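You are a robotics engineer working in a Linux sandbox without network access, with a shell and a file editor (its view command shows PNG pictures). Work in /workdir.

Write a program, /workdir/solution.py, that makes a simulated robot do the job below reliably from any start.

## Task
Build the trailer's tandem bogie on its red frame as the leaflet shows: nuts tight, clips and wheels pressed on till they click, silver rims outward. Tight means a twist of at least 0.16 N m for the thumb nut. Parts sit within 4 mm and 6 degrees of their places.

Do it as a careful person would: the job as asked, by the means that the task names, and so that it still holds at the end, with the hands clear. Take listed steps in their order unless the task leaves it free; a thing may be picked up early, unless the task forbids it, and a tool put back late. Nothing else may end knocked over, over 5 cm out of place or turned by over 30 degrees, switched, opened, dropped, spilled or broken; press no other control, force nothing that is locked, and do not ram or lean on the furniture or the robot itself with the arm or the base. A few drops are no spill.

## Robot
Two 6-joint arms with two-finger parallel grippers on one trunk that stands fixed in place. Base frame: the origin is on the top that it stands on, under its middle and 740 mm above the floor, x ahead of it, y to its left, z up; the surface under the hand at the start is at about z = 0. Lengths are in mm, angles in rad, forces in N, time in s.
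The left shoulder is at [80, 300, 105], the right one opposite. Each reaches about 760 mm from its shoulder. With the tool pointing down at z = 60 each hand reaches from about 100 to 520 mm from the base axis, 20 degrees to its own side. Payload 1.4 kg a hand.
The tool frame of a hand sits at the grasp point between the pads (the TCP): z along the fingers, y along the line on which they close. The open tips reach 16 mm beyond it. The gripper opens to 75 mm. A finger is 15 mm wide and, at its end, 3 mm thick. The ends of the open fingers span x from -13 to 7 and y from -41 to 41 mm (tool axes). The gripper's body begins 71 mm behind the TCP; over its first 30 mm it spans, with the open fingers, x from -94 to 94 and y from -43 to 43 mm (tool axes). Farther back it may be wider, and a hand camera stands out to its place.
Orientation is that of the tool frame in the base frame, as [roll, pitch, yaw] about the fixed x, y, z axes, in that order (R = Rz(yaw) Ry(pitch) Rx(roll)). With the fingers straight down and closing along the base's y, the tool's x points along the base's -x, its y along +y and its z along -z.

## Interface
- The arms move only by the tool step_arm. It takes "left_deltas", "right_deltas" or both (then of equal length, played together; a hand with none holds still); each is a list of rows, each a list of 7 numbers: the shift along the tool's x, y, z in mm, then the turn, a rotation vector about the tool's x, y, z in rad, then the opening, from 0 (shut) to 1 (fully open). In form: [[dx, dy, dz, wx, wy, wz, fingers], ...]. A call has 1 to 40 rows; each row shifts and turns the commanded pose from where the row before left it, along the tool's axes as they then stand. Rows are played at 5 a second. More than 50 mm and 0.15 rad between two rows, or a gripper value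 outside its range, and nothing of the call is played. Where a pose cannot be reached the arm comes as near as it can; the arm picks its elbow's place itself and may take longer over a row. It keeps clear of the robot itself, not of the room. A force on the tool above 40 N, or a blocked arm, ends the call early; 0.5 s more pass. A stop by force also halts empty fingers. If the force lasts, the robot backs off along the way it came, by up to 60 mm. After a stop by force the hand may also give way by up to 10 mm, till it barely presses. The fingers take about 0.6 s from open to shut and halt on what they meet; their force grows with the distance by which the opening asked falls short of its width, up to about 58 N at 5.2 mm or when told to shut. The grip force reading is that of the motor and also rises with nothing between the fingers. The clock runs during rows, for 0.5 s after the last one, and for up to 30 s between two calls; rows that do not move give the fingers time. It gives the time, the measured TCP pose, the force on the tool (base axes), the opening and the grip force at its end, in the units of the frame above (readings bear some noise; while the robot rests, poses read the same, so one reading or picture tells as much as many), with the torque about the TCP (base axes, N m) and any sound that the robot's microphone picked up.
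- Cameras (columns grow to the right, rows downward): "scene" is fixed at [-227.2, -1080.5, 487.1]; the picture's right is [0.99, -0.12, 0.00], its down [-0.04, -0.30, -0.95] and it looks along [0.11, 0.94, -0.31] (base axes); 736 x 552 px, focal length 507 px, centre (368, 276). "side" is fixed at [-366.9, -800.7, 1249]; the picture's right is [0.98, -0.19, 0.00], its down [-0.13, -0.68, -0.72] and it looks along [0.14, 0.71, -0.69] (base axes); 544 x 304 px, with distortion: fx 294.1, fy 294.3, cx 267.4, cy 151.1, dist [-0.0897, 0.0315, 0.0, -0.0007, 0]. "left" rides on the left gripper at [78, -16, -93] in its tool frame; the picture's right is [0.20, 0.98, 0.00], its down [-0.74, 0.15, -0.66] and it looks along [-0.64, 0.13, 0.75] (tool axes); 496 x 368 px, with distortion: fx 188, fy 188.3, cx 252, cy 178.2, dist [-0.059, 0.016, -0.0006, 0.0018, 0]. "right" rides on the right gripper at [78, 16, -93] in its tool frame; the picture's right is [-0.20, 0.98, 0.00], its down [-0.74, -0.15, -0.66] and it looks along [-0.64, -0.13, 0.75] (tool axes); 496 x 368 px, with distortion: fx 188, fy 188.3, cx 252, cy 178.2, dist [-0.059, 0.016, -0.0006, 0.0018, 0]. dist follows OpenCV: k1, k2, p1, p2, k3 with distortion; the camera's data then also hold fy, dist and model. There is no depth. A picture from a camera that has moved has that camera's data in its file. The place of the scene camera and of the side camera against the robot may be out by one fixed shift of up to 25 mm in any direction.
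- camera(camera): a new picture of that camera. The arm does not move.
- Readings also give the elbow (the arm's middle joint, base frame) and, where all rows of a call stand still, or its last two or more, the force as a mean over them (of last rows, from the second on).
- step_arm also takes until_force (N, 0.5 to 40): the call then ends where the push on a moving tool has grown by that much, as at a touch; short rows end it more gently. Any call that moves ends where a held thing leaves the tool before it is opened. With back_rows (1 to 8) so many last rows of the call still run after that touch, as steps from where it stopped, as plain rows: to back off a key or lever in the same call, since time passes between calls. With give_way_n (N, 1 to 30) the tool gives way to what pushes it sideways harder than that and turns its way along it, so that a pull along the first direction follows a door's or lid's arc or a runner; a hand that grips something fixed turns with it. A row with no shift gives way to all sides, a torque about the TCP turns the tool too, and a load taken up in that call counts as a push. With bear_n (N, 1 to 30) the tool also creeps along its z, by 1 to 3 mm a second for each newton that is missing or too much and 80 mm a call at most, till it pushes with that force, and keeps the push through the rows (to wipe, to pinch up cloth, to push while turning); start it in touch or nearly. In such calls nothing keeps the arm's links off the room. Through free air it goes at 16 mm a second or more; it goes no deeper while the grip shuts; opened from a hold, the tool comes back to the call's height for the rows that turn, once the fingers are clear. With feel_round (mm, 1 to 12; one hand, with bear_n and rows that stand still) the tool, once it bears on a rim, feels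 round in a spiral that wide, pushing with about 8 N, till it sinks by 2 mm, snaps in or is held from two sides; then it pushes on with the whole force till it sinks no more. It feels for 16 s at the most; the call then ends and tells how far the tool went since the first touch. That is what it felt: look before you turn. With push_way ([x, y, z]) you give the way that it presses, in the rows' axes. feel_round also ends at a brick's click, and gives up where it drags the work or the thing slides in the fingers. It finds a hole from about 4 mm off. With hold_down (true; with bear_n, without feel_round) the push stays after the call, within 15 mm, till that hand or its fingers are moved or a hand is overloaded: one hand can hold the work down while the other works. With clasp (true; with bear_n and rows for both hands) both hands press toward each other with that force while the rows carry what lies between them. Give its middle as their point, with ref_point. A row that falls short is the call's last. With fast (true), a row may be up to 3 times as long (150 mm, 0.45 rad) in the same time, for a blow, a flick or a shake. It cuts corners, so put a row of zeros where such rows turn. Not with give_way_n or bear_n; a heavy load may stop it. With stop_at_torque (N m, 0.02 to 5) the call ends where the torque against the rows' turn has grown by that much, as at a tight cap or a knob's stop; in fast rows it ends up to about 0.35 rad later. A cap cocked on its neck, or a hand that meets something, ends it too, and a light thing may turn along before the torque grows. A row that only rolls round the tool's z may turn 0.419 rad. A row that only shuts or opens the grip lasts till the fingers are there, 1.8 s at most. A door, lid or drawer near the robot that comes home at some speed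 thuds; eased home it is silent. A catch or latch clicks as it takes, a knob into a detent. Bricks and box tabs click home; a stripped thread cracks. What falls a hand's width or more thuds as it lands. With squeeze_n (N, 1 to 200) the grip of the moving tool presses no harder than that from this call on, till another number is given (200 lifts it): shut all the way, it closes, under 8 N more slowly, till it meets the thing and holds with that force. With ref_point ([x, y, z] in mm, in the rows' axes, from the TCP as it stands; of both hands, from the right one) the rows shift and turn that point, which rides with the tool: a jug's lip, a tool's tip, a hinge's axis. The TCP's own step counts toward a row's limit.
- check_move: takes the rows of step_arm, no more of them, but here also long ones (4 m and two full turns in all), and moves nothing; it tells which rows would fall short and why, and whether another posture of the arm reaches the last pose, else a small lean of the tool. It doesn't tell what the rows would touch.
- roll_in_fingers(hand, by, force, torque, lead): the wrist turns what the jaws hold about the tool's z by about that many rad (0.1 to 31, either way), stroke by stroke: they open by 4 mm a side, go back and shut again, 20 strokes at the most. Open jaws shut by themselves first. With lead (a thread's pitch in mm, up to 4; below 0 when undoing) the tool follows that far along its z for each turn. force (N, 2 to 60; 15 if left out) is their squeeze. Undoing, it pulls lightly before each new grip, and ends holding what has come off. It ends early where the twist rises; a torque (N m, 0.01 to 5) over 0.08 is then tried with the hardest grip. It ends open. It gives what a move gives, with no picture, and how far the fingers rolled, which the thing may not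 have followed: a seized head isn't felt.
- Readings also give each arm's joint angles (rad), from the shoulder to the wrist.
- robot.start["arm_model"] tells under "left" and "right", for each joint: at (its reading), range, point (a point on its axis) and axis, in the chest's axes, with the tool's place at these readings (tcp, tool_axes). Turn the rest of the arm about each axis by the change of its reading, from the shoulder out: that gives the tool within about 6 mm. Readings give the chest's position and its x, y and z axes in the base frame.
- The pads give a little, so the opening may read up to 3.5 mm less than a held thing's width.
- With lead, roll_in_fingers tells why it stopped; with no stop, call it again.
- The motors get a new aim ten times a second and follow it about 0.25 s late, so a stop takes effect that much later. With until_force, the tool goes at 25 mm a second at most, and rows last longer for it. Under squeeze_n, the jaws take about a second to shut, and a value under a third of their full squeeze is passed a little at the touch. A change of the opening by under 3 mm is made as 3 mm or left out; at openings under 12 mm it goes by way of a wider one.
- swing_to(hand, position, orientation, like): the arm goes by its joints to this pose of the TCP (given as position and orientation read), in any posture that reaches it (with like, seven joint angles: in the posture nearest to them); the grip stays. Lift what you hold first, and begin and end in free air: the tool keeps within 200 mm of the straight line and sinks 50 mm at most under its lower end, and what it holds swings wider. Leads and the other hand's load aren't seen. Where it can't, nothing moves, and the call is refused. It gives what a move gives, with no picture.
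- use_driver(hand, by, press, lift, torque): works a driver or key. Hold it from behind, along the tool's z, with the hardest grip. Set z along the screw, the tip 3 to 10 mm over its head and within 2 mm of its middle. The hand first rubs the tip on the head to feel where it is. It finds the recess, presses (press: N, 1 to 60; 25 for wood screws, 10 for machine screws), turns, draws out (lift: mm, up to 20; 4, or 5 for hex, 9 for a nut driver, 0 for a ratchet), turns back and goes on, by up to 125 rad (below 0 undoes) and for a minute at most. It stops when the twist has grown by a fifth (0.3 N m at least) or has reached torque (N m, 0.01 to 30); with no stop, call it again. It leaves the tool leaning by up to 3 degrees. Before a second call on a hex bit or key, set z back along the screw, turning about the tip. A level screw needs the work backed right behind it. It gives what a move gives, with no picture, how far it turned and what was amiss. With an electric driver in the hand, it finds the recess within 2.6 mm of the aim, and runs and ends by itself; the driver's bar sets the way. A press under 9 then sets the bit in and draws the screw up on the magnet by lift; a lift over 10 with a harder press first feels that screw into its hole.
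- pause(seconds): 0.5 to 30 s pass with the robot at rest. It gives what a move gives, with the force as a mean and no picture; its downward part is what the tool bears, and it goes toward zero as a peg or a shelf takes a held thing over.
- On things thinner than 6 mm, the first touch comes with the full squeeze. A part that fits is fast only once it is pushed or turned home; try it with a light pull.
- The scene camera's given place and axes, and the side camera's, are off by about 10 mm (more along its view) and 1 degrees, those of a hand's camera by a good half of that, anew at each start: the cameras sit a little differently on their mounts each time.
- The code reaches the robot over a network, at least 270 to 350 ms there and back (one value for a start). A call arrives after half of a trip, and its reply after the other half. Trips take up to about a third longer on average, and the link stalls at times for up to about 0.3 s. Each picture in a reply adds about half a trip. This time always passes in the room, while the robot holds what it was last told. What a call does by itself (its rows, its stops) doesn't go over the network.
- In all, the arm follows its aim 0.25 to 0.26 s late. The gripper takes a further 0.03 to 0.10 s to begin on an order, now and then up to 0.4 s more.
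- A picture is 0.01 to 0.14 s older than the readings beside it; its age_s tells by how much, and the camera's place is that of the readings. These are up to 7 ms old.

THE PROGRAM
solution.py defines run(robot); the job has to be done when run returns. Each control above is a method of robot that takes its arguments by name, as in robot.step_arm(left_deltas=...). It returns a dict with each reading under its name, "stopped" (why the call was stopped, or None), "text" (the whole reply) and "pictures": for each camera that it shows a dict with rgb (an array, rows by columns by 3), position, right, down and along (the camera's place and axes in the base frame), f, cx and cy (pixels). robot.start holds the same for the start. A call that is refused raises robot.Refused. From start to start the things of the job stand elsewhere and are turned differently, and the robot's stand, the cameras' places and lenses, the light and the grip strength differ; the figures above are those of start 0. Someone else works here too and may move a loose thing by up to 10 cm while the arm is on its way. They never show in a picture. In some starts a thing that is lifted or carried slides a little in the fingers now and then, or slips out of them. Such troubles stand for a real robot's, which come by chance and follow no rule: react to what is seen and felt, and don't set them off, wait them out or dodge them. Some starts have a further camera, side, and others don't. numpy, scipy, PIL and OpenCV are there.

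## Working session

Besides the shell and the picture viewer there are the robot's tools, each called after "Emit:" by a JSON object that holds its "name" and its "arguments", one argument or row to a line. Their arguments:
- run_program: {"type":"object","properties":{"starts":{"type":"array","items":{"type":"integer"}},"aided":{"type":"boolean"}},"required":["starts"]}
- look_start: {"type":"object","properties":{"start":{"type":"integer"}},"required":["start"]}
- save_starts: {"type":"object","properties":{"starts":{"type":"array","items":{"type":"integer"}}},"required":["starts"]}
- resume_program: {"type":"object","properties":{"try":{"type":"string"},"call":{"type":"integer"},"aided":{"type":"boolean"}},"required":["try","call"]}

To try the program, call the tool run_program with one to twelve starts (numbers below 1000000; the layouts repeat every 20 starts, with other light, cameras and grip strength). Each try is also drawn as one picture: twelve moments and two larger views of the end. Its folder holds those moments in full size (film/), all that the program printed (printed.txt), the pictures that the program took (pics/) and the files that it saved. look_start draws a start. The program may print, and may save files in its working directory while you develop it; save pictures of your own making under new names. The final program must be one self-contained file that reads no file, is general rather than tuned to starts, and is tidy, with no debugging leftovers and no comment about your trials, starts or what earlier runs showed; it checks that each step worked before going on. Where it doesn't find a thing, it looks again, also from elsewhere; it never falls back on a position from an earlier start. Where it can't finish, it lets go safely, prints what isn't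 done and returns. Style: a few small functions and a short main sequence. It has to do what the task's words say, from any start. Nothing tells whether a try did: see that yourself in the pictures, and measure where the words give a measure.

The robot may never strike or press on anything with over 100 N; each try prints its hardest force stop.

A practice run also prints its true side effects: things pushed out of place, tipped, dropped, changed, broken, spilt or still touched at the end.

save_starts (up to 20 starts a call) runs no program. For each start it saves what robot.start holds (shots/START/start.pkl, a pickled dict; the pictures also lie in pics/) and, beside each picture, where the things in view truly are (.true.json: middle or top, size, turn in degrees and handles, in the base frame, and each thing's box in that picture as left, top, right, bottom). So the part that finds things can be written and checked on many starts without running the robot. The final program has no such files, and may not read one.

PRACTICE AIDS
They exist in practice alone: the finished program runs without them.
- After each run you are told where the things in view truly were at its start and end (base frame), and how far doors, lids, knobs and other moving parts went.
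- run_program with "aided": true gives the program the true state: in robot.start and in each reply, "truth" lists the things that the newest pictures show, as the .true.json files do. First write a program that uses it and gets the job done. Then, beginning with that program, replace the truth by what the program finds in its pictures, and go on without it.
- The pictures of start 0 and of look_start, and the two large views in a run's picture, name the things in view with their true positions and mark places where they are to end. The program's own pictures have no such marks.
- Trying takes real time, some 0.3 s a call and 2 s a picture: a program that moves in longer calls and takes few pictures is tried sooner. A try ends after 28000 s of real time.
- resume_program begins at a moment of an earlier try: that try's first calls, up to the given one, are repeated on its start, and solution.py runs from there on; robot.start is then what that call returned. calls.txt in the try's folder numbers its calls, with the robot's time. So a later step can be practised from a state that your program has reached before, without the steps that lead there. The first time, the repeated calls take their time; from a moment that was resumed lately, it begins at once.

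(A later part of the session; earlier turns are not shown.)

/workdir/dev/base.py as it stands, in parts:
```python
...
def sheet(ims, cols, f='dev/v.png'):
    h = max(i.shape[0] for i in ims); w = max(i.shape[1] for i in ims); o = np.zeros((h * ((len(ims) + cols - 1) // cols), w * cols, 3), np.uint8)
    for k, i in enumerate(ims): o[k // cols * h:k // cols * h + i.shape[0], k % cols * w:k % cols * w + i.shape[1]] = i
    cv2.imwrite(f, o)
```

```bash
cd /workdir; ls -la dev runs; wc -l dev/*.py
```

```text
dev:
total 1680
drwxr-xr-x 2 agent agent    4096 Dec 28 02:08 .
drwxr-xr-x 7 agent agent    4096 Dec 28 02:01 ..
-rw-r--r-- 1 agent agent     485 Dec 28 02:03 X0.pkl
-rw-r--r-- 1 agent agent   12578 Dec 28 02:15 base.py
-rw-r--r-- 1 agent agent   28714 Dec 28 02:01 cal0.pkl
-rw-r--r-- 1 agent agent    1456 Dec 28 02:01 calfit.py
-rw-r--r-- 1 agent agent     914 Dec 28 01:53 cam.py
-rw-r--r-- 1 agent agent     761 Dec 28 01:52 crop.py
-rw-r--r-- 1 agent agent     784 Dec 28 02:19 e1.py
-rw-r--r-- 1 agent agent     439 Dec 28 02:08 fin.pkl
-rw-r--r-- 1 agent agent    8204 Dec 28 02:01 fr0.pkl
-rw-r--r-- 1 agent agent    6385 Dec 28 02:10 geo.py
-rw-r--r-- 1 agent agent    1668 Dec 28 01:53 kin.py
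-rw-r--r-- 1 agent agent  121792 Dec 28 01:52 lay.png
-rw-r--r-- 1 agent agent    1438 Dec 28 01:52 layouts.py
-rw-r--r-- 1 agent agent     730 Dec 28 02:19 t.py
-rw-r--r-- 1 agent agent 1040514 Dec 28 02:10 v.png
-rw-r--r-- 1 agent agent  420760 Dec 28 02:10 v2.png
-rw-r--r-- 1 agent agent    6381 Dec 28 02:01 vis.py
-rw-r--r-- 1 agent agent    1941 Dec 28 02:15 xarm.py
-rw-r--r-- 1 agent agent    1674 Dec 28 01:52 xlib.py

runs:
total 68
drwxr-xr-x 17 agent agent 4096 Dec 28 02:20 .
drwxr-xr-x  7 agent agent 4096 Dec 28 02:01 ..
drwxr-xr-x  4 agent agent 4096 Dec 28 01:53 002_start0
drwxr-xr-x  4 agent agent 4096 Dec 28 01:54 003_start0
drwxr-xr-x  4 agent agent 4096 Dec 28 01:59 004_start0
drwxr-xr-x  4 agent agent 4096 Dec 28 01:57 004_start7
drwxr-xr-x  4 agent agent 4096 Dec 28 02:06 005_start0
drwxr-xr-x  4 agent agent 4096 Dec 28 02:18 006_start0
drwxr-xr-x  4 agent agent 4096 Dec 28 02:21 007_start0
drwxr-xr-x  4 agent agent 4096 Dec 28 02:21 007_start11
drwxr-xr-x  4 agent agent 4096 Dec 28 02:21 007_start14
drwxr-xr-x  4 agent agent 4096 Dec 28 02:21 007_start15
drwxr-xr-x  4 agent agent 4096 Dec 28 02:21 007_start18
drwxr-xr-x  4 agent agent 4096 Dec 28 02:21 007_start2
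drwxr-xr-x  4 agent agent 4096 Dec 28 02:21 007_start5
drwxr-xr-x  4 agent agent 4096 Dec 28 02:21 007_start6
drwxr-xr-x  4 agent agent 4096 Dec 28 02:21 007_start8
  207 dev/base.py
   24 dev/calfit.py
   14 dev/cam.py
   16 dev/crop.py
   15 dev/e1.py
  102 dev/geo.py
   32 dev/kin.py
   26 dev/layouts.py
   11 dev/t.py
  100 dev/vis.py
   31 dev/xarm.py
   30 dev/xlib.py
  608 total
```

```bash
cd /workdir/dev; cat xlib.py kin.py cam.py xarm.py vis.py
```

```text
import numpy as np, cv2, pickle, os, time
from scipy.spatial.transform import Rotation as Rot
np.set_printoptions(precision=2, suppress=True, linewidth=200)
def rpy(o): return Rot.from_euler('xyz', o).as_matrix()
def rv(v): return Rot.from_rotvec(v).as_matrix()
def logR(R): return Rot.from_matrix(R).as_rotvec()
DOWN = np.diag([-1., 1, -1])
def Rz(a): return rv([0,0,np.radians(a)])
def Ry(a): return rv([0,np.radians(a),0])
def Rx(a): return rv([np.radians(a),0,0])
class Arm:
    def __init__(s, robot, side):
        s.r, s.side = robot, side
        s.last = robot.start
        s.p = np.array(s.last[side+'_position']); s.R = rpy(s.last[side+'_orientation']); s.g = s.last[side+'_opening']/75
    def meas(s): return np.array(s.last[s.side+'_position']), rpy(s.last[s.side+'_orientation'])
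    def rows(s, p, R, g, mm=40, rad=.14):
        n = int(max(1, np.ceil(np.linalg.norm(p-s.p)/mm), np.ceil(np.linalg.norm(logR(s.R.T@R))/rad)))
        w = logR(s.R.T@R)/n; d = (p-s.p)/n; Rk = s.R; out=[]
        for k in range(n):
            out.append([*(Rk.T@d), *w, g]); Rk = Rk@rv(w)
        return [[float(v) for v in r] for r in out]
    def go(s, p=None, R=None, g=None, mm=40, rad=.14, **kw):
        p = s.p if p is None else np.array(p, float); R = s.R if R is None else R; g = s.g if g is None else g
        rows = s.rows(p, R, g, mm, rad)
        s.last = s.r.step_arm(**{s.side+'_deltas': rows}, **kw)
        s.p, s.R, s.g = p, R, g
        mp, mR = s.meas()
        print(s.side, 'cmd', p, 'err', mp-p, np.degrees(logR(mR@R.T)), 'F', s.last[s.side+'_force'], 'stop', s.last['stopped'], 't', s.last['t'], list(s.last.get('pictures',{})))
        return s.last
BASE = {'left': np.array([60., 300, 105]), 'right': np.array([60., -300, 105])}
SIGN = {'left': -1, 'right': 1}
LO = np.array([-2.583, -1.536, .035, -1.536, .035, -2.059]); HI = np.array([3.019, 2.059, 3.054, 1.536, 3.107, 2.059])
def rz(a): c,s=np.cos(a),np.sin(a); return np.array([[c,-s,0],[s,c,0],[0,0,1]])
def ry(a): c,s=np.cos(a),np.sin(a); return np.array([[c,0,s],[0,1,0],[-s,0,c]])
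def rx(a): c,s=np.cos(a),np.sin(a); return np.array([[1,0,0],[0,c,-s],[0,s,c]])
def fk(side, q, full=False):
    s = SIGN[side]
    R1 = rz(s*q[0]); p2 = BASE[side]+R1@[20,0,0]
    R2 = R1@ry(q[1]); p3 = p2+R2@[0,0,264]
    R3 = R2@ry(q[2]); p4 = p3+R3@[-60,0,245]
    R4 = R3@ry(q[3]); p5 = p4+R4@[0,0,74]
    R5 = R4@rx(s*(q[4]-np.pi/2))
    R6 = R5@rz(s*q[5]); p = p5+R6@[44,0,166.3]
    if full: return p, R6, [BASE[side],p2,p3,p4,p5,p5], [s*R1[:,2],R1[:,1],R1[:,1],R1[:,1],s*R4[:,0],s*R5[:,2]]
    return p, R6
def ik(side, p, R):
    s = SIGN[side]
    w = p-R@[44,0,166.3]-BASE[side]
    a = np.arctan2(w[1], w[0]); M = rz(-a)@R
    z = M[:,2]
    b = -np.arcsin(np.clip(z[1],-1,1)); t = np.arctan2(z[0], z[2]) % (2*np.pi)
    N = (ry(t)@rx(b)).T@M; c = np.arctan2(N[1,0], N[0,0])
    r, h = np.hypot(w[0], w[1])-20-74*np.sin(t), w[2]-74*np.cos(t)
    d = np.hypot(r,h); l1, l2 = 264, np.hypot(60,245)
    k = (d*d-l1*l1-l2*l2)/(2*l1*l2)
    if abs(k) > 1: return None
    e = np.arccos(k); q2 = np.arctan2(r,h)-np.arctan2(l2*np.sin(e), l1+l2*np.cos(e)); q3 = e+np.arctan2(60,245)
    return np.array([s*a, q2, q3, t-q2-q3, np.pi/2+s*b, s*c])
def margin(side, p, R):
    q = ik(side, np.array(p,float), R)
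    return -9 if q is None else min((q-LO).min(), (HI-q).min())
def cam_axes(pic): return np.array([pic['right'],pic['down'],pic['along']]).T
def cam_K(pic): return np.array([[pic['f'],0,pic['cx']],[0,pic.get('fy',pic['f']),pic['cy']],[0,0,1.]]), np.array(pic.get('dist',np.zeros(5)),float)
def ray(pic, uv):
    K,D=cam_K(pic); n=cv2.undistortPointsIter(np.array(uv,float).reshape(-1,1,2),K,D,None,None,(3,30,1e-8)).reshape(-1,2)
    return np.c_[n,np.ones(len(n))]@cam_axes(pic).T
def onz(pic, uv, z=0):
    d=ray(pic,uv); p=np.array(pic['position']); return p+d*((z-p[2])/d[:,2])[:,None]
def proj(pic, P):
    K,D=cam_K(pic); c=(np.array(P,float).reshape(-1,3)-pic['position'])@cam_axes(pic)
    return cv2.projectPoints(c,np.zeros(3),np.zeros(3),K,D)[0].reshape(-1,2)
def loadpic(f):
    import json
    d=json.load(open(f.replace('.png','.json'))); d={k:(np.array(v) if isinstance(v,list) else v) for k,v in d.items()}
    d['rgb']=cv2.imread(f)[:,:,::-1].copy(); return d
LOG=[]
CAMP={'left':np.array([78,-16,-93.]),'right':np.array([78,16,-93.])}
CAMR={'left':Rot.from_euler('xyz',[-41.08,0,78.3],degrees=True).as_matrix(),'right':Rot.from_euler('xyz',[-41.08,0,101.7],degrees=True).as_matrix()}
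class JArm(Arm):
    def q(s): return np.delete(s.last[s.side+'_joint angles'],2)
    def path(s,poses,g=None,**kw):
        g=s.g if g is None else g; rows=[]
        for p,R in poses:
            rows+=s.rows(p,R,g,45,.14); s.p,s.R=p,R
        s.g=g
        for k in range(0,len(rows),40):
            s.last=s.r.step_arm(**{s.side+'_deltas':rows[k:k+40]},**kw)
            if s.last['stopped'] or any('short' in str(v) for k_,v in s.last.items() if k_=='text'): print('!!',s.last['stopped'],[l for l in s.last['text'].split('\n') if 'short' in l])
        LOG.append(('move',s.side,s.p,s.R,{k:v for k,v in s.last.items() if k not in('pictures','text','truth')}))
        return s.last
    def jpath(s,q1):
        q0=ik(s.side,s.p,s.R); n=int(np.ceil(np.abs(q1-q0).max()/.09))+1
        return [fk(s.side,q0+(q1-q0)*t) for t in np.linspace(0,1,n+1)[1:]]
    def jgo(s,q1,g=None): return s.path(s.jpath(q1),g)
    def shot(s,tag=''):
        pic=s.r.camera(camera=s.side)['pictures'][s.side]
        LOG.append(('pic',s.side,tag,pic,{k:v for k,v in s.last.items() if k not in('pictures','text','truth')}))
        return pic
def save(): pickle.dump(LOG,open('log.pkl','wb'))
def campix(side,p,R,P):
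    c=CAMR[side].T@(R.T@(P-p)-CAMP[side]); return np.array([252+188*c[0]/c[2],178+188*c[1]/c[2]]),c[2]
SURVEY=np.radians([[20,-20,110,80,85,-10],[45,25,65,75,90,-80],[45,-15,115,80,120,-110],[-20,-30,120,65,90,-80],[-35,-5,95,80,90,-85],[-25,5,90,75,80,65],[-40,-15,85,80,45,90],[-45,5,105,80,35,100],[-15,15,90,70,45,90],[25,0,110,55,55,100],[35,20,75,75,80,100]])
PARK=np.radians([-70,-20,112,80,90,0])
class MArm(JArm):
    def sync(s): s.p,s.R=s.meas()
    def jgo(s,q,g=None): s.sync(); return JArm.jgo(s,q,g)
from scipy.spatial import ConvexHull
def pose(R=np.eye(3), p=(0, 0, 0)):
    T = np.eye(4); T[:3, :3] = R; T[:3, 3] = p; return T
def inv(T): return pose(T[:3, :3].T, -T[:3, :3].T @ T[:3, 3])
def apply(T, P): return np.asarray(P) @ T[:3, :3].T + T[:3, 3]
def twist(x): return pose(rv(x[3:]), x[:3])
def untwist(T): return np.r_[T[:3, 3], logR(T[:3, :3])]
def box(x, y, z): return np.array([[a, b, c] for a in x for b in y for c in z], float)
def drum(r, z, at=(0, 0), n=32):
    a = np.arange(n) * 2 * np.pi / n
    return np.array([[at[0] + k * np.cos(t), at[1] + k * np.sin(t), h] for k, h in zip(np.broadcast_to(r, len(z)), z) for t in a])
class Model:
    def __init__(s, solids, step=2., keep=None):
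        s.solids = [np.asarray(p, float) for p, _ in solids]; s.paints = [c for _, c in solids]
        hulls = [ConvexHull(p) for p in s.solids]
        planes = [np.unique(h.equations.round(5), axis=0) for h in hulls]
        n = max(map(len, planes))
        s.planes = np.array([np.resize(p, (n, 4)) for p in planes])
        rows = []; s.src = []
        for k, h in enumerate(hulls):
            for f, (tri, nb) in enumerate(zip(h.simplices, h.neighbors)):
                for j, g in enumerate(nb):
                    n1, n2 = h.equations[f, :3], h.equations[g, :3]
                    if g < f or n1 @ n2 > .9999: continue
                    ia, ib = np.delete(tri, j); a, b = h.points[ia], h.points[ib]
                    L = np.linalg.norm(b - a); m = max(1, int(round(L / step)))
                    for t in (np.arange(m) + .5) / m:
                        rows.append([*(a + t * (b - a)), *((b - a) / L), *n1, *n2, k, L / m]); s.src.append((k, ia, ib, t))
        rows = np.array(rows); own = rows[:, 12].astype(int)
        depth = (rows[:, :3] @ s.planes[..., :3].transpose(0, 2, 1) + s.planes[:, None, :, 3]).max(2)
        same = np.array(s.paints)[:, None] == np.array(s.paints)[own]
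        depth[own, np.arange(len(own))] = 9
        ok = (depth > np.where(same, .02, -.02)).all(0)
        if keep: ok &= keep(rows[:, :3])
        rows = rows[ok]; s.src = [x for x, o in zip(s.src, ok) if o]
        s.P, s.D, s.N1, s.N2, s.own, s.len = rows[:, :3], rows[:, 3:6], rows[:, 6:9], rows[:, 9:12], own[ok], rows[:, 13]
        s.sharp = (s.N1 * s.N2).sum(1) < .9
    def hides(s, eye, P, slack=.15):
        d = eye - P; L = np.linalg.norm(d, axis=1)
        N = s.planes[..., :3].astype(np.float32)
        a = N @ P.T.astype(np.float32) + (s.planes[..., 3:] + slack).astype(np.float32); b = N @ (d / L[:, None]).T.astype(np.float32)
        t = -a / np.where(np.abs(b) < 1e-6, 1e-6, b)
        t0 = np.where(b < -1e-6, t, 0).max(1); t1 = np.where(b >= -1e-6, t, 1e9).min(1)
        return (np.maximum(t0, 0) < np.minimum(t1, L)).any(0)
    def edges(s, eye):
        e = eye - s.P; e /= np.linalg.norm(e, axis=1)[:, None]
        f1, f2 = (s.N1 * e).sum(1), (s.N2 * e).sum(1)
        rim = (f1 > 0) != (f2 > 0)
        i = np.flatnonzero(rim | (s.sharp & (f1 > .1) & (f2 > .1)))
        i = i[~s.hides(eye, s.P[i])]
        return i, rim[i]
class View:
    def __init__(s, pic, T=None):
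        s.T = pose(cam_axes(pic), pic['position']) if T is None else T
        U,_,V=np.linalg.svd(s.T[:3,:3]); s.T[:3,:3]=U@V
        s.rgb = pic['rgb'].astype(np.float32); s.f = np.array([pic['f'], pic.get('fy', pic['f'])]); s.c = np.array([pic['cx'], pic['cy']]) - .5
        s.k = pic.get('dist', np.zeros(5)); s.cover = []
    def pix(s, C):
        n = C[..., :2] / np.maximum(C[..., 2:], 1); x, y = n[..., 0], n[..., 1]; r = np.minimum(x * x + y * y, 4); k = s.k
        w = 1 + r * (k[0] + r * (k[1] + r * k[4]))
        return np.stack([x * w + 2 * k[2] * x * y + k[3] * (r + 2 * x * x), y * w + k[2] * (r + 2 * y * y) + 2 * k[3] * x * y], -1) * s.f + s.c
    def project(s, P): return s.pix(apply(inv(s.T), P))
def sample(img, uv):
    return cv2.remap(img, uv[..., 0].astype(np.float32), uv[..., 1].astype(np.float32), cv2.INTER_CUBIC, borderMode=cv2.BORDER_REPLICATE)
def visible(model, T, v):
    i, rim = model.edges(apply(inv(T), v.T[:3, 3]))
    M = inv(v.T) @ T; C = apply(M, model.P[i]); uv = v.pix(C)
    ok = (C[:, 2] > 15) & (uv > 3).all(1) & (uv < np.array(v.rgb.shape[1::-1]) - 4).all(1)
    for m, Tm in v.cover:
        A = inv(Tm); ok &= ~m.hides(apply(A, v.T[:3, 3]), apply(A @ T, model.P[i]), -1.5)
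    i, rim, C, uv = i[ok], rim[ok], C[ok], uv[ok]
    d = v.pix(C + .1 * model.D[i] @ M[:3, :3].T) - uv; L = np.linalg.norm(d, axis=1) + 1e-9
    n = np.c_[-d[:, 1], d[:, 0]] / L[:, None]
    out = v.pix(C + .1 * (model.N1[i] + model.N2[i]) @ M[:3, :3].T) - uv
    n *= np.where((n * out).sum(1) < 0, -1, 1)[:, None]
    return i, rim, uv, n, L * 10 * model.len[i]
def search(v, uv, n, reach, score=None):
    s = np.arange(-reach - 1.5, reach + 1.6, .5)
    at = uv[:, None] + s[None, :, None] * n[:, None]; t = np.c_[-n[:, 1], n[:, 0]][:, None] * .7
    C = (sample(v.rgb, at) + sample(v.rgb, at + t) + sample(v.rgb, at - t)) / 3
    g = np.linalg.norm(C[:, 3:] - C[:, :-3], axis=2) / 1.5; s = (s[3:] + s[:-3]) / 2
    peak = (g[:, 1:-1] >= g[:, 2:]) & (g[:, 1:-1] > g[:, :-2])
    q = np.sqrt(g[:, 1:-1]) * peak * np.exp(-(s[1:-1] / reach) ** 2)
    if score: q = q * score(uv[:, None] + s[None, 1:-1, None] * n[:, None])
    j = q.argmax(1) + 1; r = np.arange(len(uv))
    a, b, c = g[r, j - 1], g[r, j], g[r, j + 1]
    return s[j] + .25 * (a - c) / np.minimum(a - 2 * b + c, -1e-6), b * (q.max(1) > 0)
def draw(v, items, sc=3, roi=None):
    im = cv2.resize(v.rgb.astype(np.uint8)[:, :, ::-1], None, fx=sc, fy=sc, interpolation=cv2.INTER_CUBIC); U=[]
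    for m, T in items:
        i, rim, uv, n, L = visible(m, T, v); U.append(uv)
        for p, r in zip(uv, rim): cv2.circle(im, tuple(int(round(x)) for x in (p + .5) * sc - .5), 1 if sc>4 else 0, (0, 255, 0) if r else (255, 255, 0), -1)
    if roi is not None:
        c = np.concatenate(U).mean(0) if len(roi) == 2 else roi[2:]
        im = cv2.getRectSubPix(im, (roi[0] * sc, roi[1] * sc), tuple(float(int(x * sc)) for x in c))
    return im[::-1, ::-1]
def sheet(ims, cols, f='dev/v.png'):
    h = max(i.shape[0] for i in ims); w = max(i.shape[1] for i in ims); o = np.zeros((h * ((len(ims) + cols - 1) // cols), w * cols, 3), np.uint8)
    for k, i in enumerate(ims): o[k // cols * h:k // cols * h + i.shape[0], k % cols * w:k % cols * w + i.shape[1]] = i
    cv2.imwrite(f, o)
```

```bash
cd /workdir/dev; cat geo.py calfit.py e1.py crop.py; ls ../runs/007_start0 ../runs/007_start0/pics | head -50; ls ../start0/pics; cat ../shots/0/*.true.json ../shots/0/pics/*.true.json 2>/dev/null | head -c 2500
```

```text
from base import *
def bundle(make, par, free, groups, reaches, score=None, verbose=True, step=2., prior=None, keep=None):
    """groups: list of [views, T]; fits every T and the shape parameters"""
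    for reach in reaches:
        cache = {}
        def get(arg):
            if arg not in cache:
                if arg is not None: par['arg'] = arg
                m = Model(make(par), step, keep); dP = []
                for k in free:
                    S = [np.asarray(p,float) for p, _ in make({**par, k: par[k] + .01})]
                    dP.append((np.array([S[a][ia] * (1 - t) + S[a][ib] * t for a, ia, ib, t in m.src]) - m.P) / .01)
                cache[arg] = m, dP
            return cache[arg]
        nf = len(free); H = np.eye(nf + 6 * len(groups)) * 1e-3; g = np.zeros(len(H)); R = []
        H[:nf,:nf]+=np.eye(nf)*.3
        for gi, G in enumerate(groups):
            views, T = G[:2]; idx = np.r_[np.arange(nf), nf + 6 * gi + np.arange(6)]
            for v in views:
                m, dP = get(getattr(v, 'arg', None))
                i, rim, uv, n, L = visible(m, T, v)
                if len(i) < 5: continue
                off, st = search(v, uv, n, reach, score and (lambda at: score(v, m, i, rim, n, at)))
                w = np.minimum(L, 3) * np.clip(st / 15, 0, 1) ** 2 / (1 + (off / (reach / 4)) ** 2) ** 2
                M = inv(v.T) @ T; P = m.P[i]
                d = [x[i] for x in dP] + [np.broadcast_to(e, P.shape) for e in np.eye(3)] + [np.cross(e, P) for e in np.eye(3)]
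                J = np.array([((v.pix(apply(M, P + 1e-4 * x)) - uv) * n).sum(1) / 1e-4 for x in d]).T
                H[np.ix_(idx, idx)] += J.T @ (J * w[:, None]); g[idx] += J.T @ (w * off); R.append(np.median(np.abs(off[st>10])) if (st>10).any() else 9)
            if prior is not None:
                W = 1 / np.array(prior) ** 2; j = idx[nf:]; H[j, j] += W; g[j] += W * untwist(inv(T) @ G[2])
        x = np.linalg.solve(H, g)
        for k, dx in zip(free, x): par[k] += dx
        for gi, G in enumerate(groups): G[1] = G[1] @ twist(x[nf + 6 * gi:nf + 6 * gi + 6])
    if verbose: print({k: round(float(par[k]), 2) for k in free}, 'res', np.round(np.median(R), 2), np.round(max(R), 2))
    return Model(make(par), step, keep), R
def frame(p):
    S = [(box((-55, 55), (-125, 125), (0, p['pl'])), 'plate')]
    for s in (-1, 1):
        x = s * p['x']
        S += [(box((x - p['rw'], x + p['rw']), (-p['rl'], p['rl']), (p['pl'], p['rh'])), 'red'),
              (np.r_[box((x - p['sw'], x + p['sw']), (-p['sb'], p['sb']), (p['rh'],)), box((x - p['sw'], x + p['sw']), (-p['st'], p['st']), (p['sh'],))], 'red'),
              (drum(p['sr'], (p['sh'], p['top']), (x, 0), 16), 'steel')]
        S += [(box((x + e * p['cw'], x + e * p['sw']), (-p['st'], p['st']), (p['sh'], p['ch'])), 'red') for e in (-1, 1)]
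    S += [(box((-p['x'], p['x']), (y * p['cy'] - p['cr'], y * p['cy'] + p['cr']), (p['pl'], p['crh'])), 'red') for y in (-1, 0, 1)]
    return S
def redness(v):
    if not hasattr(v,'red'):
        c = v.rgb + 5; v.red = np.clip((np.log(c[..., 0] / np.maximum(c[..., 1],c[...,2])) - .4) / .4, 0, 1).astype(np.float32)
    return v.red
def redscore(v, m, i, rim, n, at):
    red = (np.array(m.paints)[m.own[i]] == 'red')[:, None]; r = redness(v)
    a, b = np.clip(sample(r, at - 2 * n[:, None]),0,1), np.clip(sample(r, at + 2 * n[:, None]),0,1)
    return np.where(red, np.where(rim[:, None], a * (1.15 - b), a * b), 1 - a)
def coarse(m, T, v):
    im = np.zeros(v.rgb.shape[:2], np.float32)
    for p, c in zip(m.solids, m.paints):
        if c == 'red': cv2.fillConvexPoly(im, cv2.convexHull(v.project(apply(T, p)).round().astype(np.int32)), 1)
    sc = cv2.matchTemplate(cv2.copyMakeBorder(cv2.GaussianBlur(redness(v),(0,0),3), 40, 40, 40, 40, 0), im, cv2.TM_CCORR)
    dy, dx = np.array(np.unravel_index(sc.argmax(), sc.shape)) - 40
    d = apply(inv(v.T), T[:3, 3])[2]
    return pose(p=v.T[:3, :3] @ [dx * d / 188, dy * d / 188, 0]) @ T
def tool_true(side,rd,x):
    p,R=fk(side,ik(side,np.array(rd[side+'_position']),rpy(rd[side+'_orientation']))+x[:6]); B=pose(p=BASE[side])
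    return B@twist(x[12:18])@inv(B)@pose(R,p)
def cam_true(side,rd,x): return tool_true(side,rd,x)@pose(CAMR[side],CAMP[side])@twist(x[6:12])
def rectify(v,T,o,a,b,ra,rb,sc=4,grid=10,gam=.6):
    A,B=np.meshgrid(np.arange(ra[0],ra[1],1/sc),np.arange(rb[1],rb[0],-1/sc))
    P=np.array(o,float)+A[...,None]*np.array(a)+B[...,None]*np.array(b)
    im=np.clip(sample(v.rgb,v.project(apply(T,P))),0,255); im=(255*(im/255)**gam).astype(np.uint8)[:,:,::-1].copy()
    for x in range(int(np.ceil(ra[0]/grid))*grid,ra[1],grid):
        u=int((x-ra[0])*sc); cv2.putText(im,str(x),(u-8,10),0,.33,(0,0,255),1) if x%(2*grid)==0 else 0
        for y in range(int(np.ceil(rb[0]/grid))*grid,rb[1],grid):
            w=int((rb[1]-y)*sc); cv2.circle(im,(u,w),2 if x==0 or y==0 else 1,(0,255,0),-1); cv2.putText(im,str(y),(0,w+4),0,.33,(0,0,255),1) if y%(2*grid)==0 else 0
    return im

def fingers(p):
    g=p['arg']/2; S=[]
    ring=lambda z,xf,xb,yi,yo,yb: [[xf,yi,z],[xf,yo,z],[xb,yi,z],[xb,yb,z]]
    a=ring(16,p['f0'],p['b0'],p['i0'],p['o0'],p['o0']); b=ring(p['z1'],p['f1'],p['b1'],p['i1'],p['o1'],p['o1']); c=ring(p['z2'],p['f2'],p['b2'],p['i2'],p['o2'],p['o2'])
    for s in (-1,1):
        S+=[((np.array(x,float)+[0,g,0])*[1,s,1],'dark') for x in (a+b,b+c)]
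    return S
def darkscore(v,m,i,rim,n,at):
    L=np.log(v.rgb.mean(2)+5); a,b=sample(L,at-2*n[:,None]),sample(L,at+2*n[:,None])
    return np.clip((b-a)/.4,0,1)*rim[:,None]*np.clip((np.log(130)-a)/.3,0,1)
def spring(p):
    w=p['w']; S=[]; n=p.get('n',5); h=p['h']
    for k in range(n):
        S.append((box((-w,w),(-p[f'l{k}'],p[f'l{k}']),(h*k/n,h*(k+1)/n)),'dark'))
    for s in (-1,1):
        S.append((box((-w-.3,w+.3),(s*p['b0'],s*p['b1']),(-.0,h+.3)),'steel'))
        for e in (-1,1):
            y=lambda d:s*p['fy']+e*d
            S.append((np.r_[box((-p['fw'],p['fw']),(y(p['fi']),y(p['fo'])),(h,p['fc'])),box((-p['fw'],p['fw']),(y(p['ft']),y(p['fo'])),(p['fh'],))],'steel'))
    S.append((drum(p['r'],(h-.1,h+.05),n=16),'hole'))
    return S
def axle(p):
    X=lambda P:P[:,[2,0,1]]
    S=[(box((-p['d0'],p['d0']),(-p['b'],p['b']),(-p['b'],p['b'])),'dark')]
    for s in (-1,1):
        S+=[(X(drum(p['R'],(s*p['d0'],s*p['d1']))),'grey'),(X(drum(p['r'],(s*p['d1'],s*p['e']),n=16)),'steel')]
    return S
from geo import *
from scipy.optimize import least_squares
import sys
D=pickle.load(open(sys.argv[1],'rb'))
def grav(side,q):
    p,R,pts,ax=fk(side,q,True)
    ms=[(1.4,(pts[1]+pts[2])/2,2),(1.0,(pts[2]+pts[3])/2,3),(.45,pts[4],4),(.4,pts[4]+R@[0,0,30],5),(.7,p+R@[-40,0,-85],6)]
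    return np.array([sum(np.cross(c-pts[j],[0,0,-9.81*m])@ax[j] for m,c,k in ms if j<k)/1000 for j in range(6)])
def cam(side,q,x):
    g=grav(side,q)
    p,R=fk(side,q+x[:6]+x[12:18]*g+x[24:30]*(q-[.7,.2,1.5,1.3,1.5,0]))
    B=pose(p=BASE[side]); 
    return B@twist(x[18:24])@inv(B)@pose(R,p)@pose(CAMR[side],CAMP[side])@twist(x[6:12])
for side in ('right','left'):
    d=[a for a in D if a[0]==side]
    for name,sg,sb,ss in (('offs',1e-6,1e-6,1e-6),('offs+base',1e-6,1,1e-6),('offs+grav',1e-2,1e-6,1e-6),('grav+base',1e-2,1,1e-6),('all',1e-2,1,.02)):
        sig=np.r_[[.06]*6,[5]*3,[.012]*3,[sg]*6,np.array([2,2,2,.01,.01,.01])*sb,[ss]*6]
        def res(z,raw=False):
            x=z*sig; r=[]
            for _,q,T,Cr,C,f in d:
                M=cam(side,q,x); r.append(np.r_[C[:3,3]-M[:3,3],np.degrees(logR(C[:3,:3]@M[:3,:3].T))])
            return np.array(r) if raw else np.r_[(np.array(r)/[1,1,1,.25,.25,.25]).ravel(),z]
        z=least_squares(res,np.zeros(30)).x; x=z*sig
        print(side,name,'rms',res(z,1).std(0),'\n   off',np.degrees(x[:6]),'mount',x[6:9],np.degrees(x[9:12]),'g',np.degrees(x[13:17]),'base',x[18:21],np.degrees(x[21:24]),'sc',x[24:]*100)
def run(robot):
    L,R=MArm(robot,'left'),MArm(robot,'right'); L.g=R.g=1
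    truth={}
    for side in BASE: LOG.append(('pic',side,'start',robot.start['pictures'][side],{k:v for k,v in robot.start.items() if k not in('pictures','text','truth')}))
    def note(r):
        for t in r['truth']: truth[t['name'],tuple(t['centre'])]=t
    note(robot.start)
    R.jgo(SURVEY[0]); R.jgo(PARK)
    for A in (L,R):
        for k,q in enumerate(SURVEY):
            A.jgo(q,1 if k<2 else .5 if k==2 else 0)
            r=robot.camera(camera=A.side); note(r)
            LOG.append(('pic',A.side,'survey',r['pictures'][A.side],{k:v for k,v in A.last.items() if k not in('pictures','text','truth')}))
        A.jgo(SURVEY[0]); A.jgo(PARK)
    LOG.append(('truth',list(truth.values()))); save()
import sys,cv2,numpy as np
# usage: crop.py out scale file[:x0,y0,x1,y1][:r] ...
out=sys.argv[1]; sc=float(sys.argv[2]); cols=int(sys.argv[3]); ims=[]
for a in sys.argv[4:]:
    p=a.split(':'); im=cv2.imread(p[0])
    for q in p[1:]:
        if q=='r': im=im[::-1,::-1]
        elif q=='g': im=(255*(im/255.)**.6).astype(np.uint8)
        elif q:
            x0,y0,x1,y1=map(int,q.split(',')); im=im[y0:y1,x0:x1]
    ims.append(cv2.resize(im,None,fx=sc,fy=sc,interpolation=cv2.INTER_CUBIC if sc>1 else cv2.INTER_AREA))
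h=max(i.shape[0] for i in ims); w=max(i.shape[1] for i in ims)
rows=(len(ims)+cols-1)//cols
o=np.zeros((h*rows,w*cols,3),np.uint8)
for k,i in enumerate(ims): o[k//cols*h:k//cols*h+i.shape[0],k%cols*w:k%cols*w+i.shape[1]]=i
cv2.imwrite(out,o)
../runs/007_start0:
calls.txt
film
film.png
log.pkl
pics
printed.txt
solution.py

../runs/007_start0/pics:
000_left.json
000_left.png
000_right.json
000_right.png
000_scene.json
000_scene.png
000_side.json
000_side.png
005_left.json
005_left.png
008_left.json
008_left.png
010_left.json
010_left.png
013_left.json
013_left.png
015_left.json
015_left.png
018_left.json
018_left.png
020_left.json
020_left.png
023_left.json
023_left.png
025_left.json
025_left.png
028_left.json
028_left.png
030_left.json
030_left.png
036_right.json
036_right.png
038_right.json
038_right.png
041_right.json
041_right.png
043_right.json
043_right.png
046_right.json
046_right.png
000_left.json
000_left.png
000_right.json
000_right.png
000_scene.json
000_scene.png
000_side.json
000_side.png
{"time_s": 0.0, "things": [{"name": "bogie frame", "centre": [296.0, -6.0, 35.0], "size": [110.0, 250.0, 70.0], "yaw": -89.0, "tilt": 0, "foot_top_z": [0.0, 70.0], "box": [-11, -19, 64, 89]}, {"name": "leaf spring", "centre": [484.0, 436.0, 11.0], "size": [14.0, 128.0, 22.0], "yaw": 146.0, "tilt": 0, "foot_top_z": [0.0, 23.0], "box": [313, 161, 364, 217]}, {"name": "clamp washer", "centre": [536.0, 302.0, 4.0], "size": [18.0, 18.0, 8.0], "yaw": 71.0, "tilt": 0, "foot_top_z": [0.0, 8.0], "box": [242, 189, 253, 200]}, {"name": "leaf spring", "centre": [263.0, 142.0, 11.0], "size": [14.0, 128.0, 22.0], "yaw": 58.0, "tilt": 0, "foot_top_z": [0.0, 23.0]}, {"name": "clamp washer", "centre": [412.0, 546.0, 4.0], "size": [18.0, 18.0, 8.0], "yaw": 48.0, "tilt": 0, "foot_top_z": [0.0,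 8.0], "box": [427, 156, 445, 171]}, {"name": "axle", "centre": [236.0, -311.0, 16.0], "size": [120.0, 32.0, 32.0], "yaw": -2.0, "tilt": 0, "foot_top_z": [0.0, 32.0]}, {"name": "axle", "centre": [444.0, -175.0, 23.0], "size": [120.0, 32.0, 32.0], "yaw": -95.0, "tilt": 0, "foot_top_z": [7.0, 39.0]}, {"name": "thumb nut", "centre": [477.0, 40.0, 6.0], "size": [25.0, 25.0, 11.0], "yaw": -29.0, "tilt": 0, "foot_top_z": [0.0, 11.0], "box": [58, 119, 84, 140]}, {"name": "thumb nut", "centre": [482.0, -54.0, 6.0], "size": [25.0, 25.0, 11.0], "yaw": 23.0, "tilt": 0, "foot_top_z": [0.0, 11.0], "box": [-4, 109, 19, 130]}, {"name": "trailer wheel", "centre": [243.0, 324.0, 50.0], "size": [86.0, 86.0, 26.0], "yaw": -96.0, "tilt": 90, "foot_top_z": [7.0, 93.0], "box": [341, -15, 356, -11]}, {"name": "trailer wheel", "centre": [259.0, -117.0, 50.0], "size": [86.0, 86.0, 26.0], "yaw": -105.0, "tilt": 90, "foot_top_z": [7.0, 93.0]}, {"name": "trailer wheel", "centre": [237.0, 267.0, 50.0], "size": [86.0, 86.0, 26.0], "yaw": -96.0, "tilt": 90, "foot_top_z": [7.0, 93.0]}, {"name": "trailer wheel", "centre": [244.0, -173.0, 50.0], "size": [86.0, 86.0, 26.0], "yaw": -105.0, "tilt": 90, "foot_top_z": [7.0, 93.0]}, {"name": "axle clip", "centre": [316.0, 315.0, 7.0], "size": [14.0, 24.0, 15.0], "yaw": -34.0, "tilt": 0, "foot_top_z": [0.0, 15.0], "box": [288, 14, 318, 50]}, {"name": "axle clip", "centre": [223.0, 420.0, 7.0], "size": [14.0, 24.0, 15.0], "yaw": -148.0, "tilt": 0, "foot_top_z": [0.0, 15.0]}, {"name": "axle clip", "centre": [598.0, 330.0, 7.0], "size": [14.0, 24.0, 15.0], "yaw": 138.0, "tilt": 0, "foot_top_z": [0.0, 15.0], "box": [249, 214, 262, 229]}]}{"time_s": 0.0, "things": [{"name": "bogie 
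```

View /workdir/start0/pics/000_scene.png

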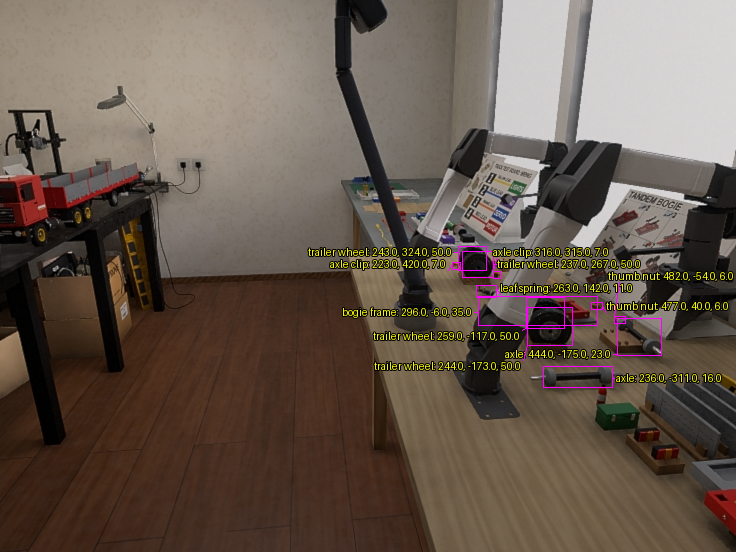

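```bash
cd /workdir/dev; cat > t.py <<'E'
from base import *
import sys
L=pickle.load(open(f'../runs/007_start{sys.argv[1]}/log.pkl','rb'))
ims=[e[3]['rgb'][::-1,::-1,::-1] for e in L if e[0]=='pic' and e[1]==sys.argv[2]]
sheet(ims,4,'v.png')
E
python t.py 0 left
```

```text
(no output)
```

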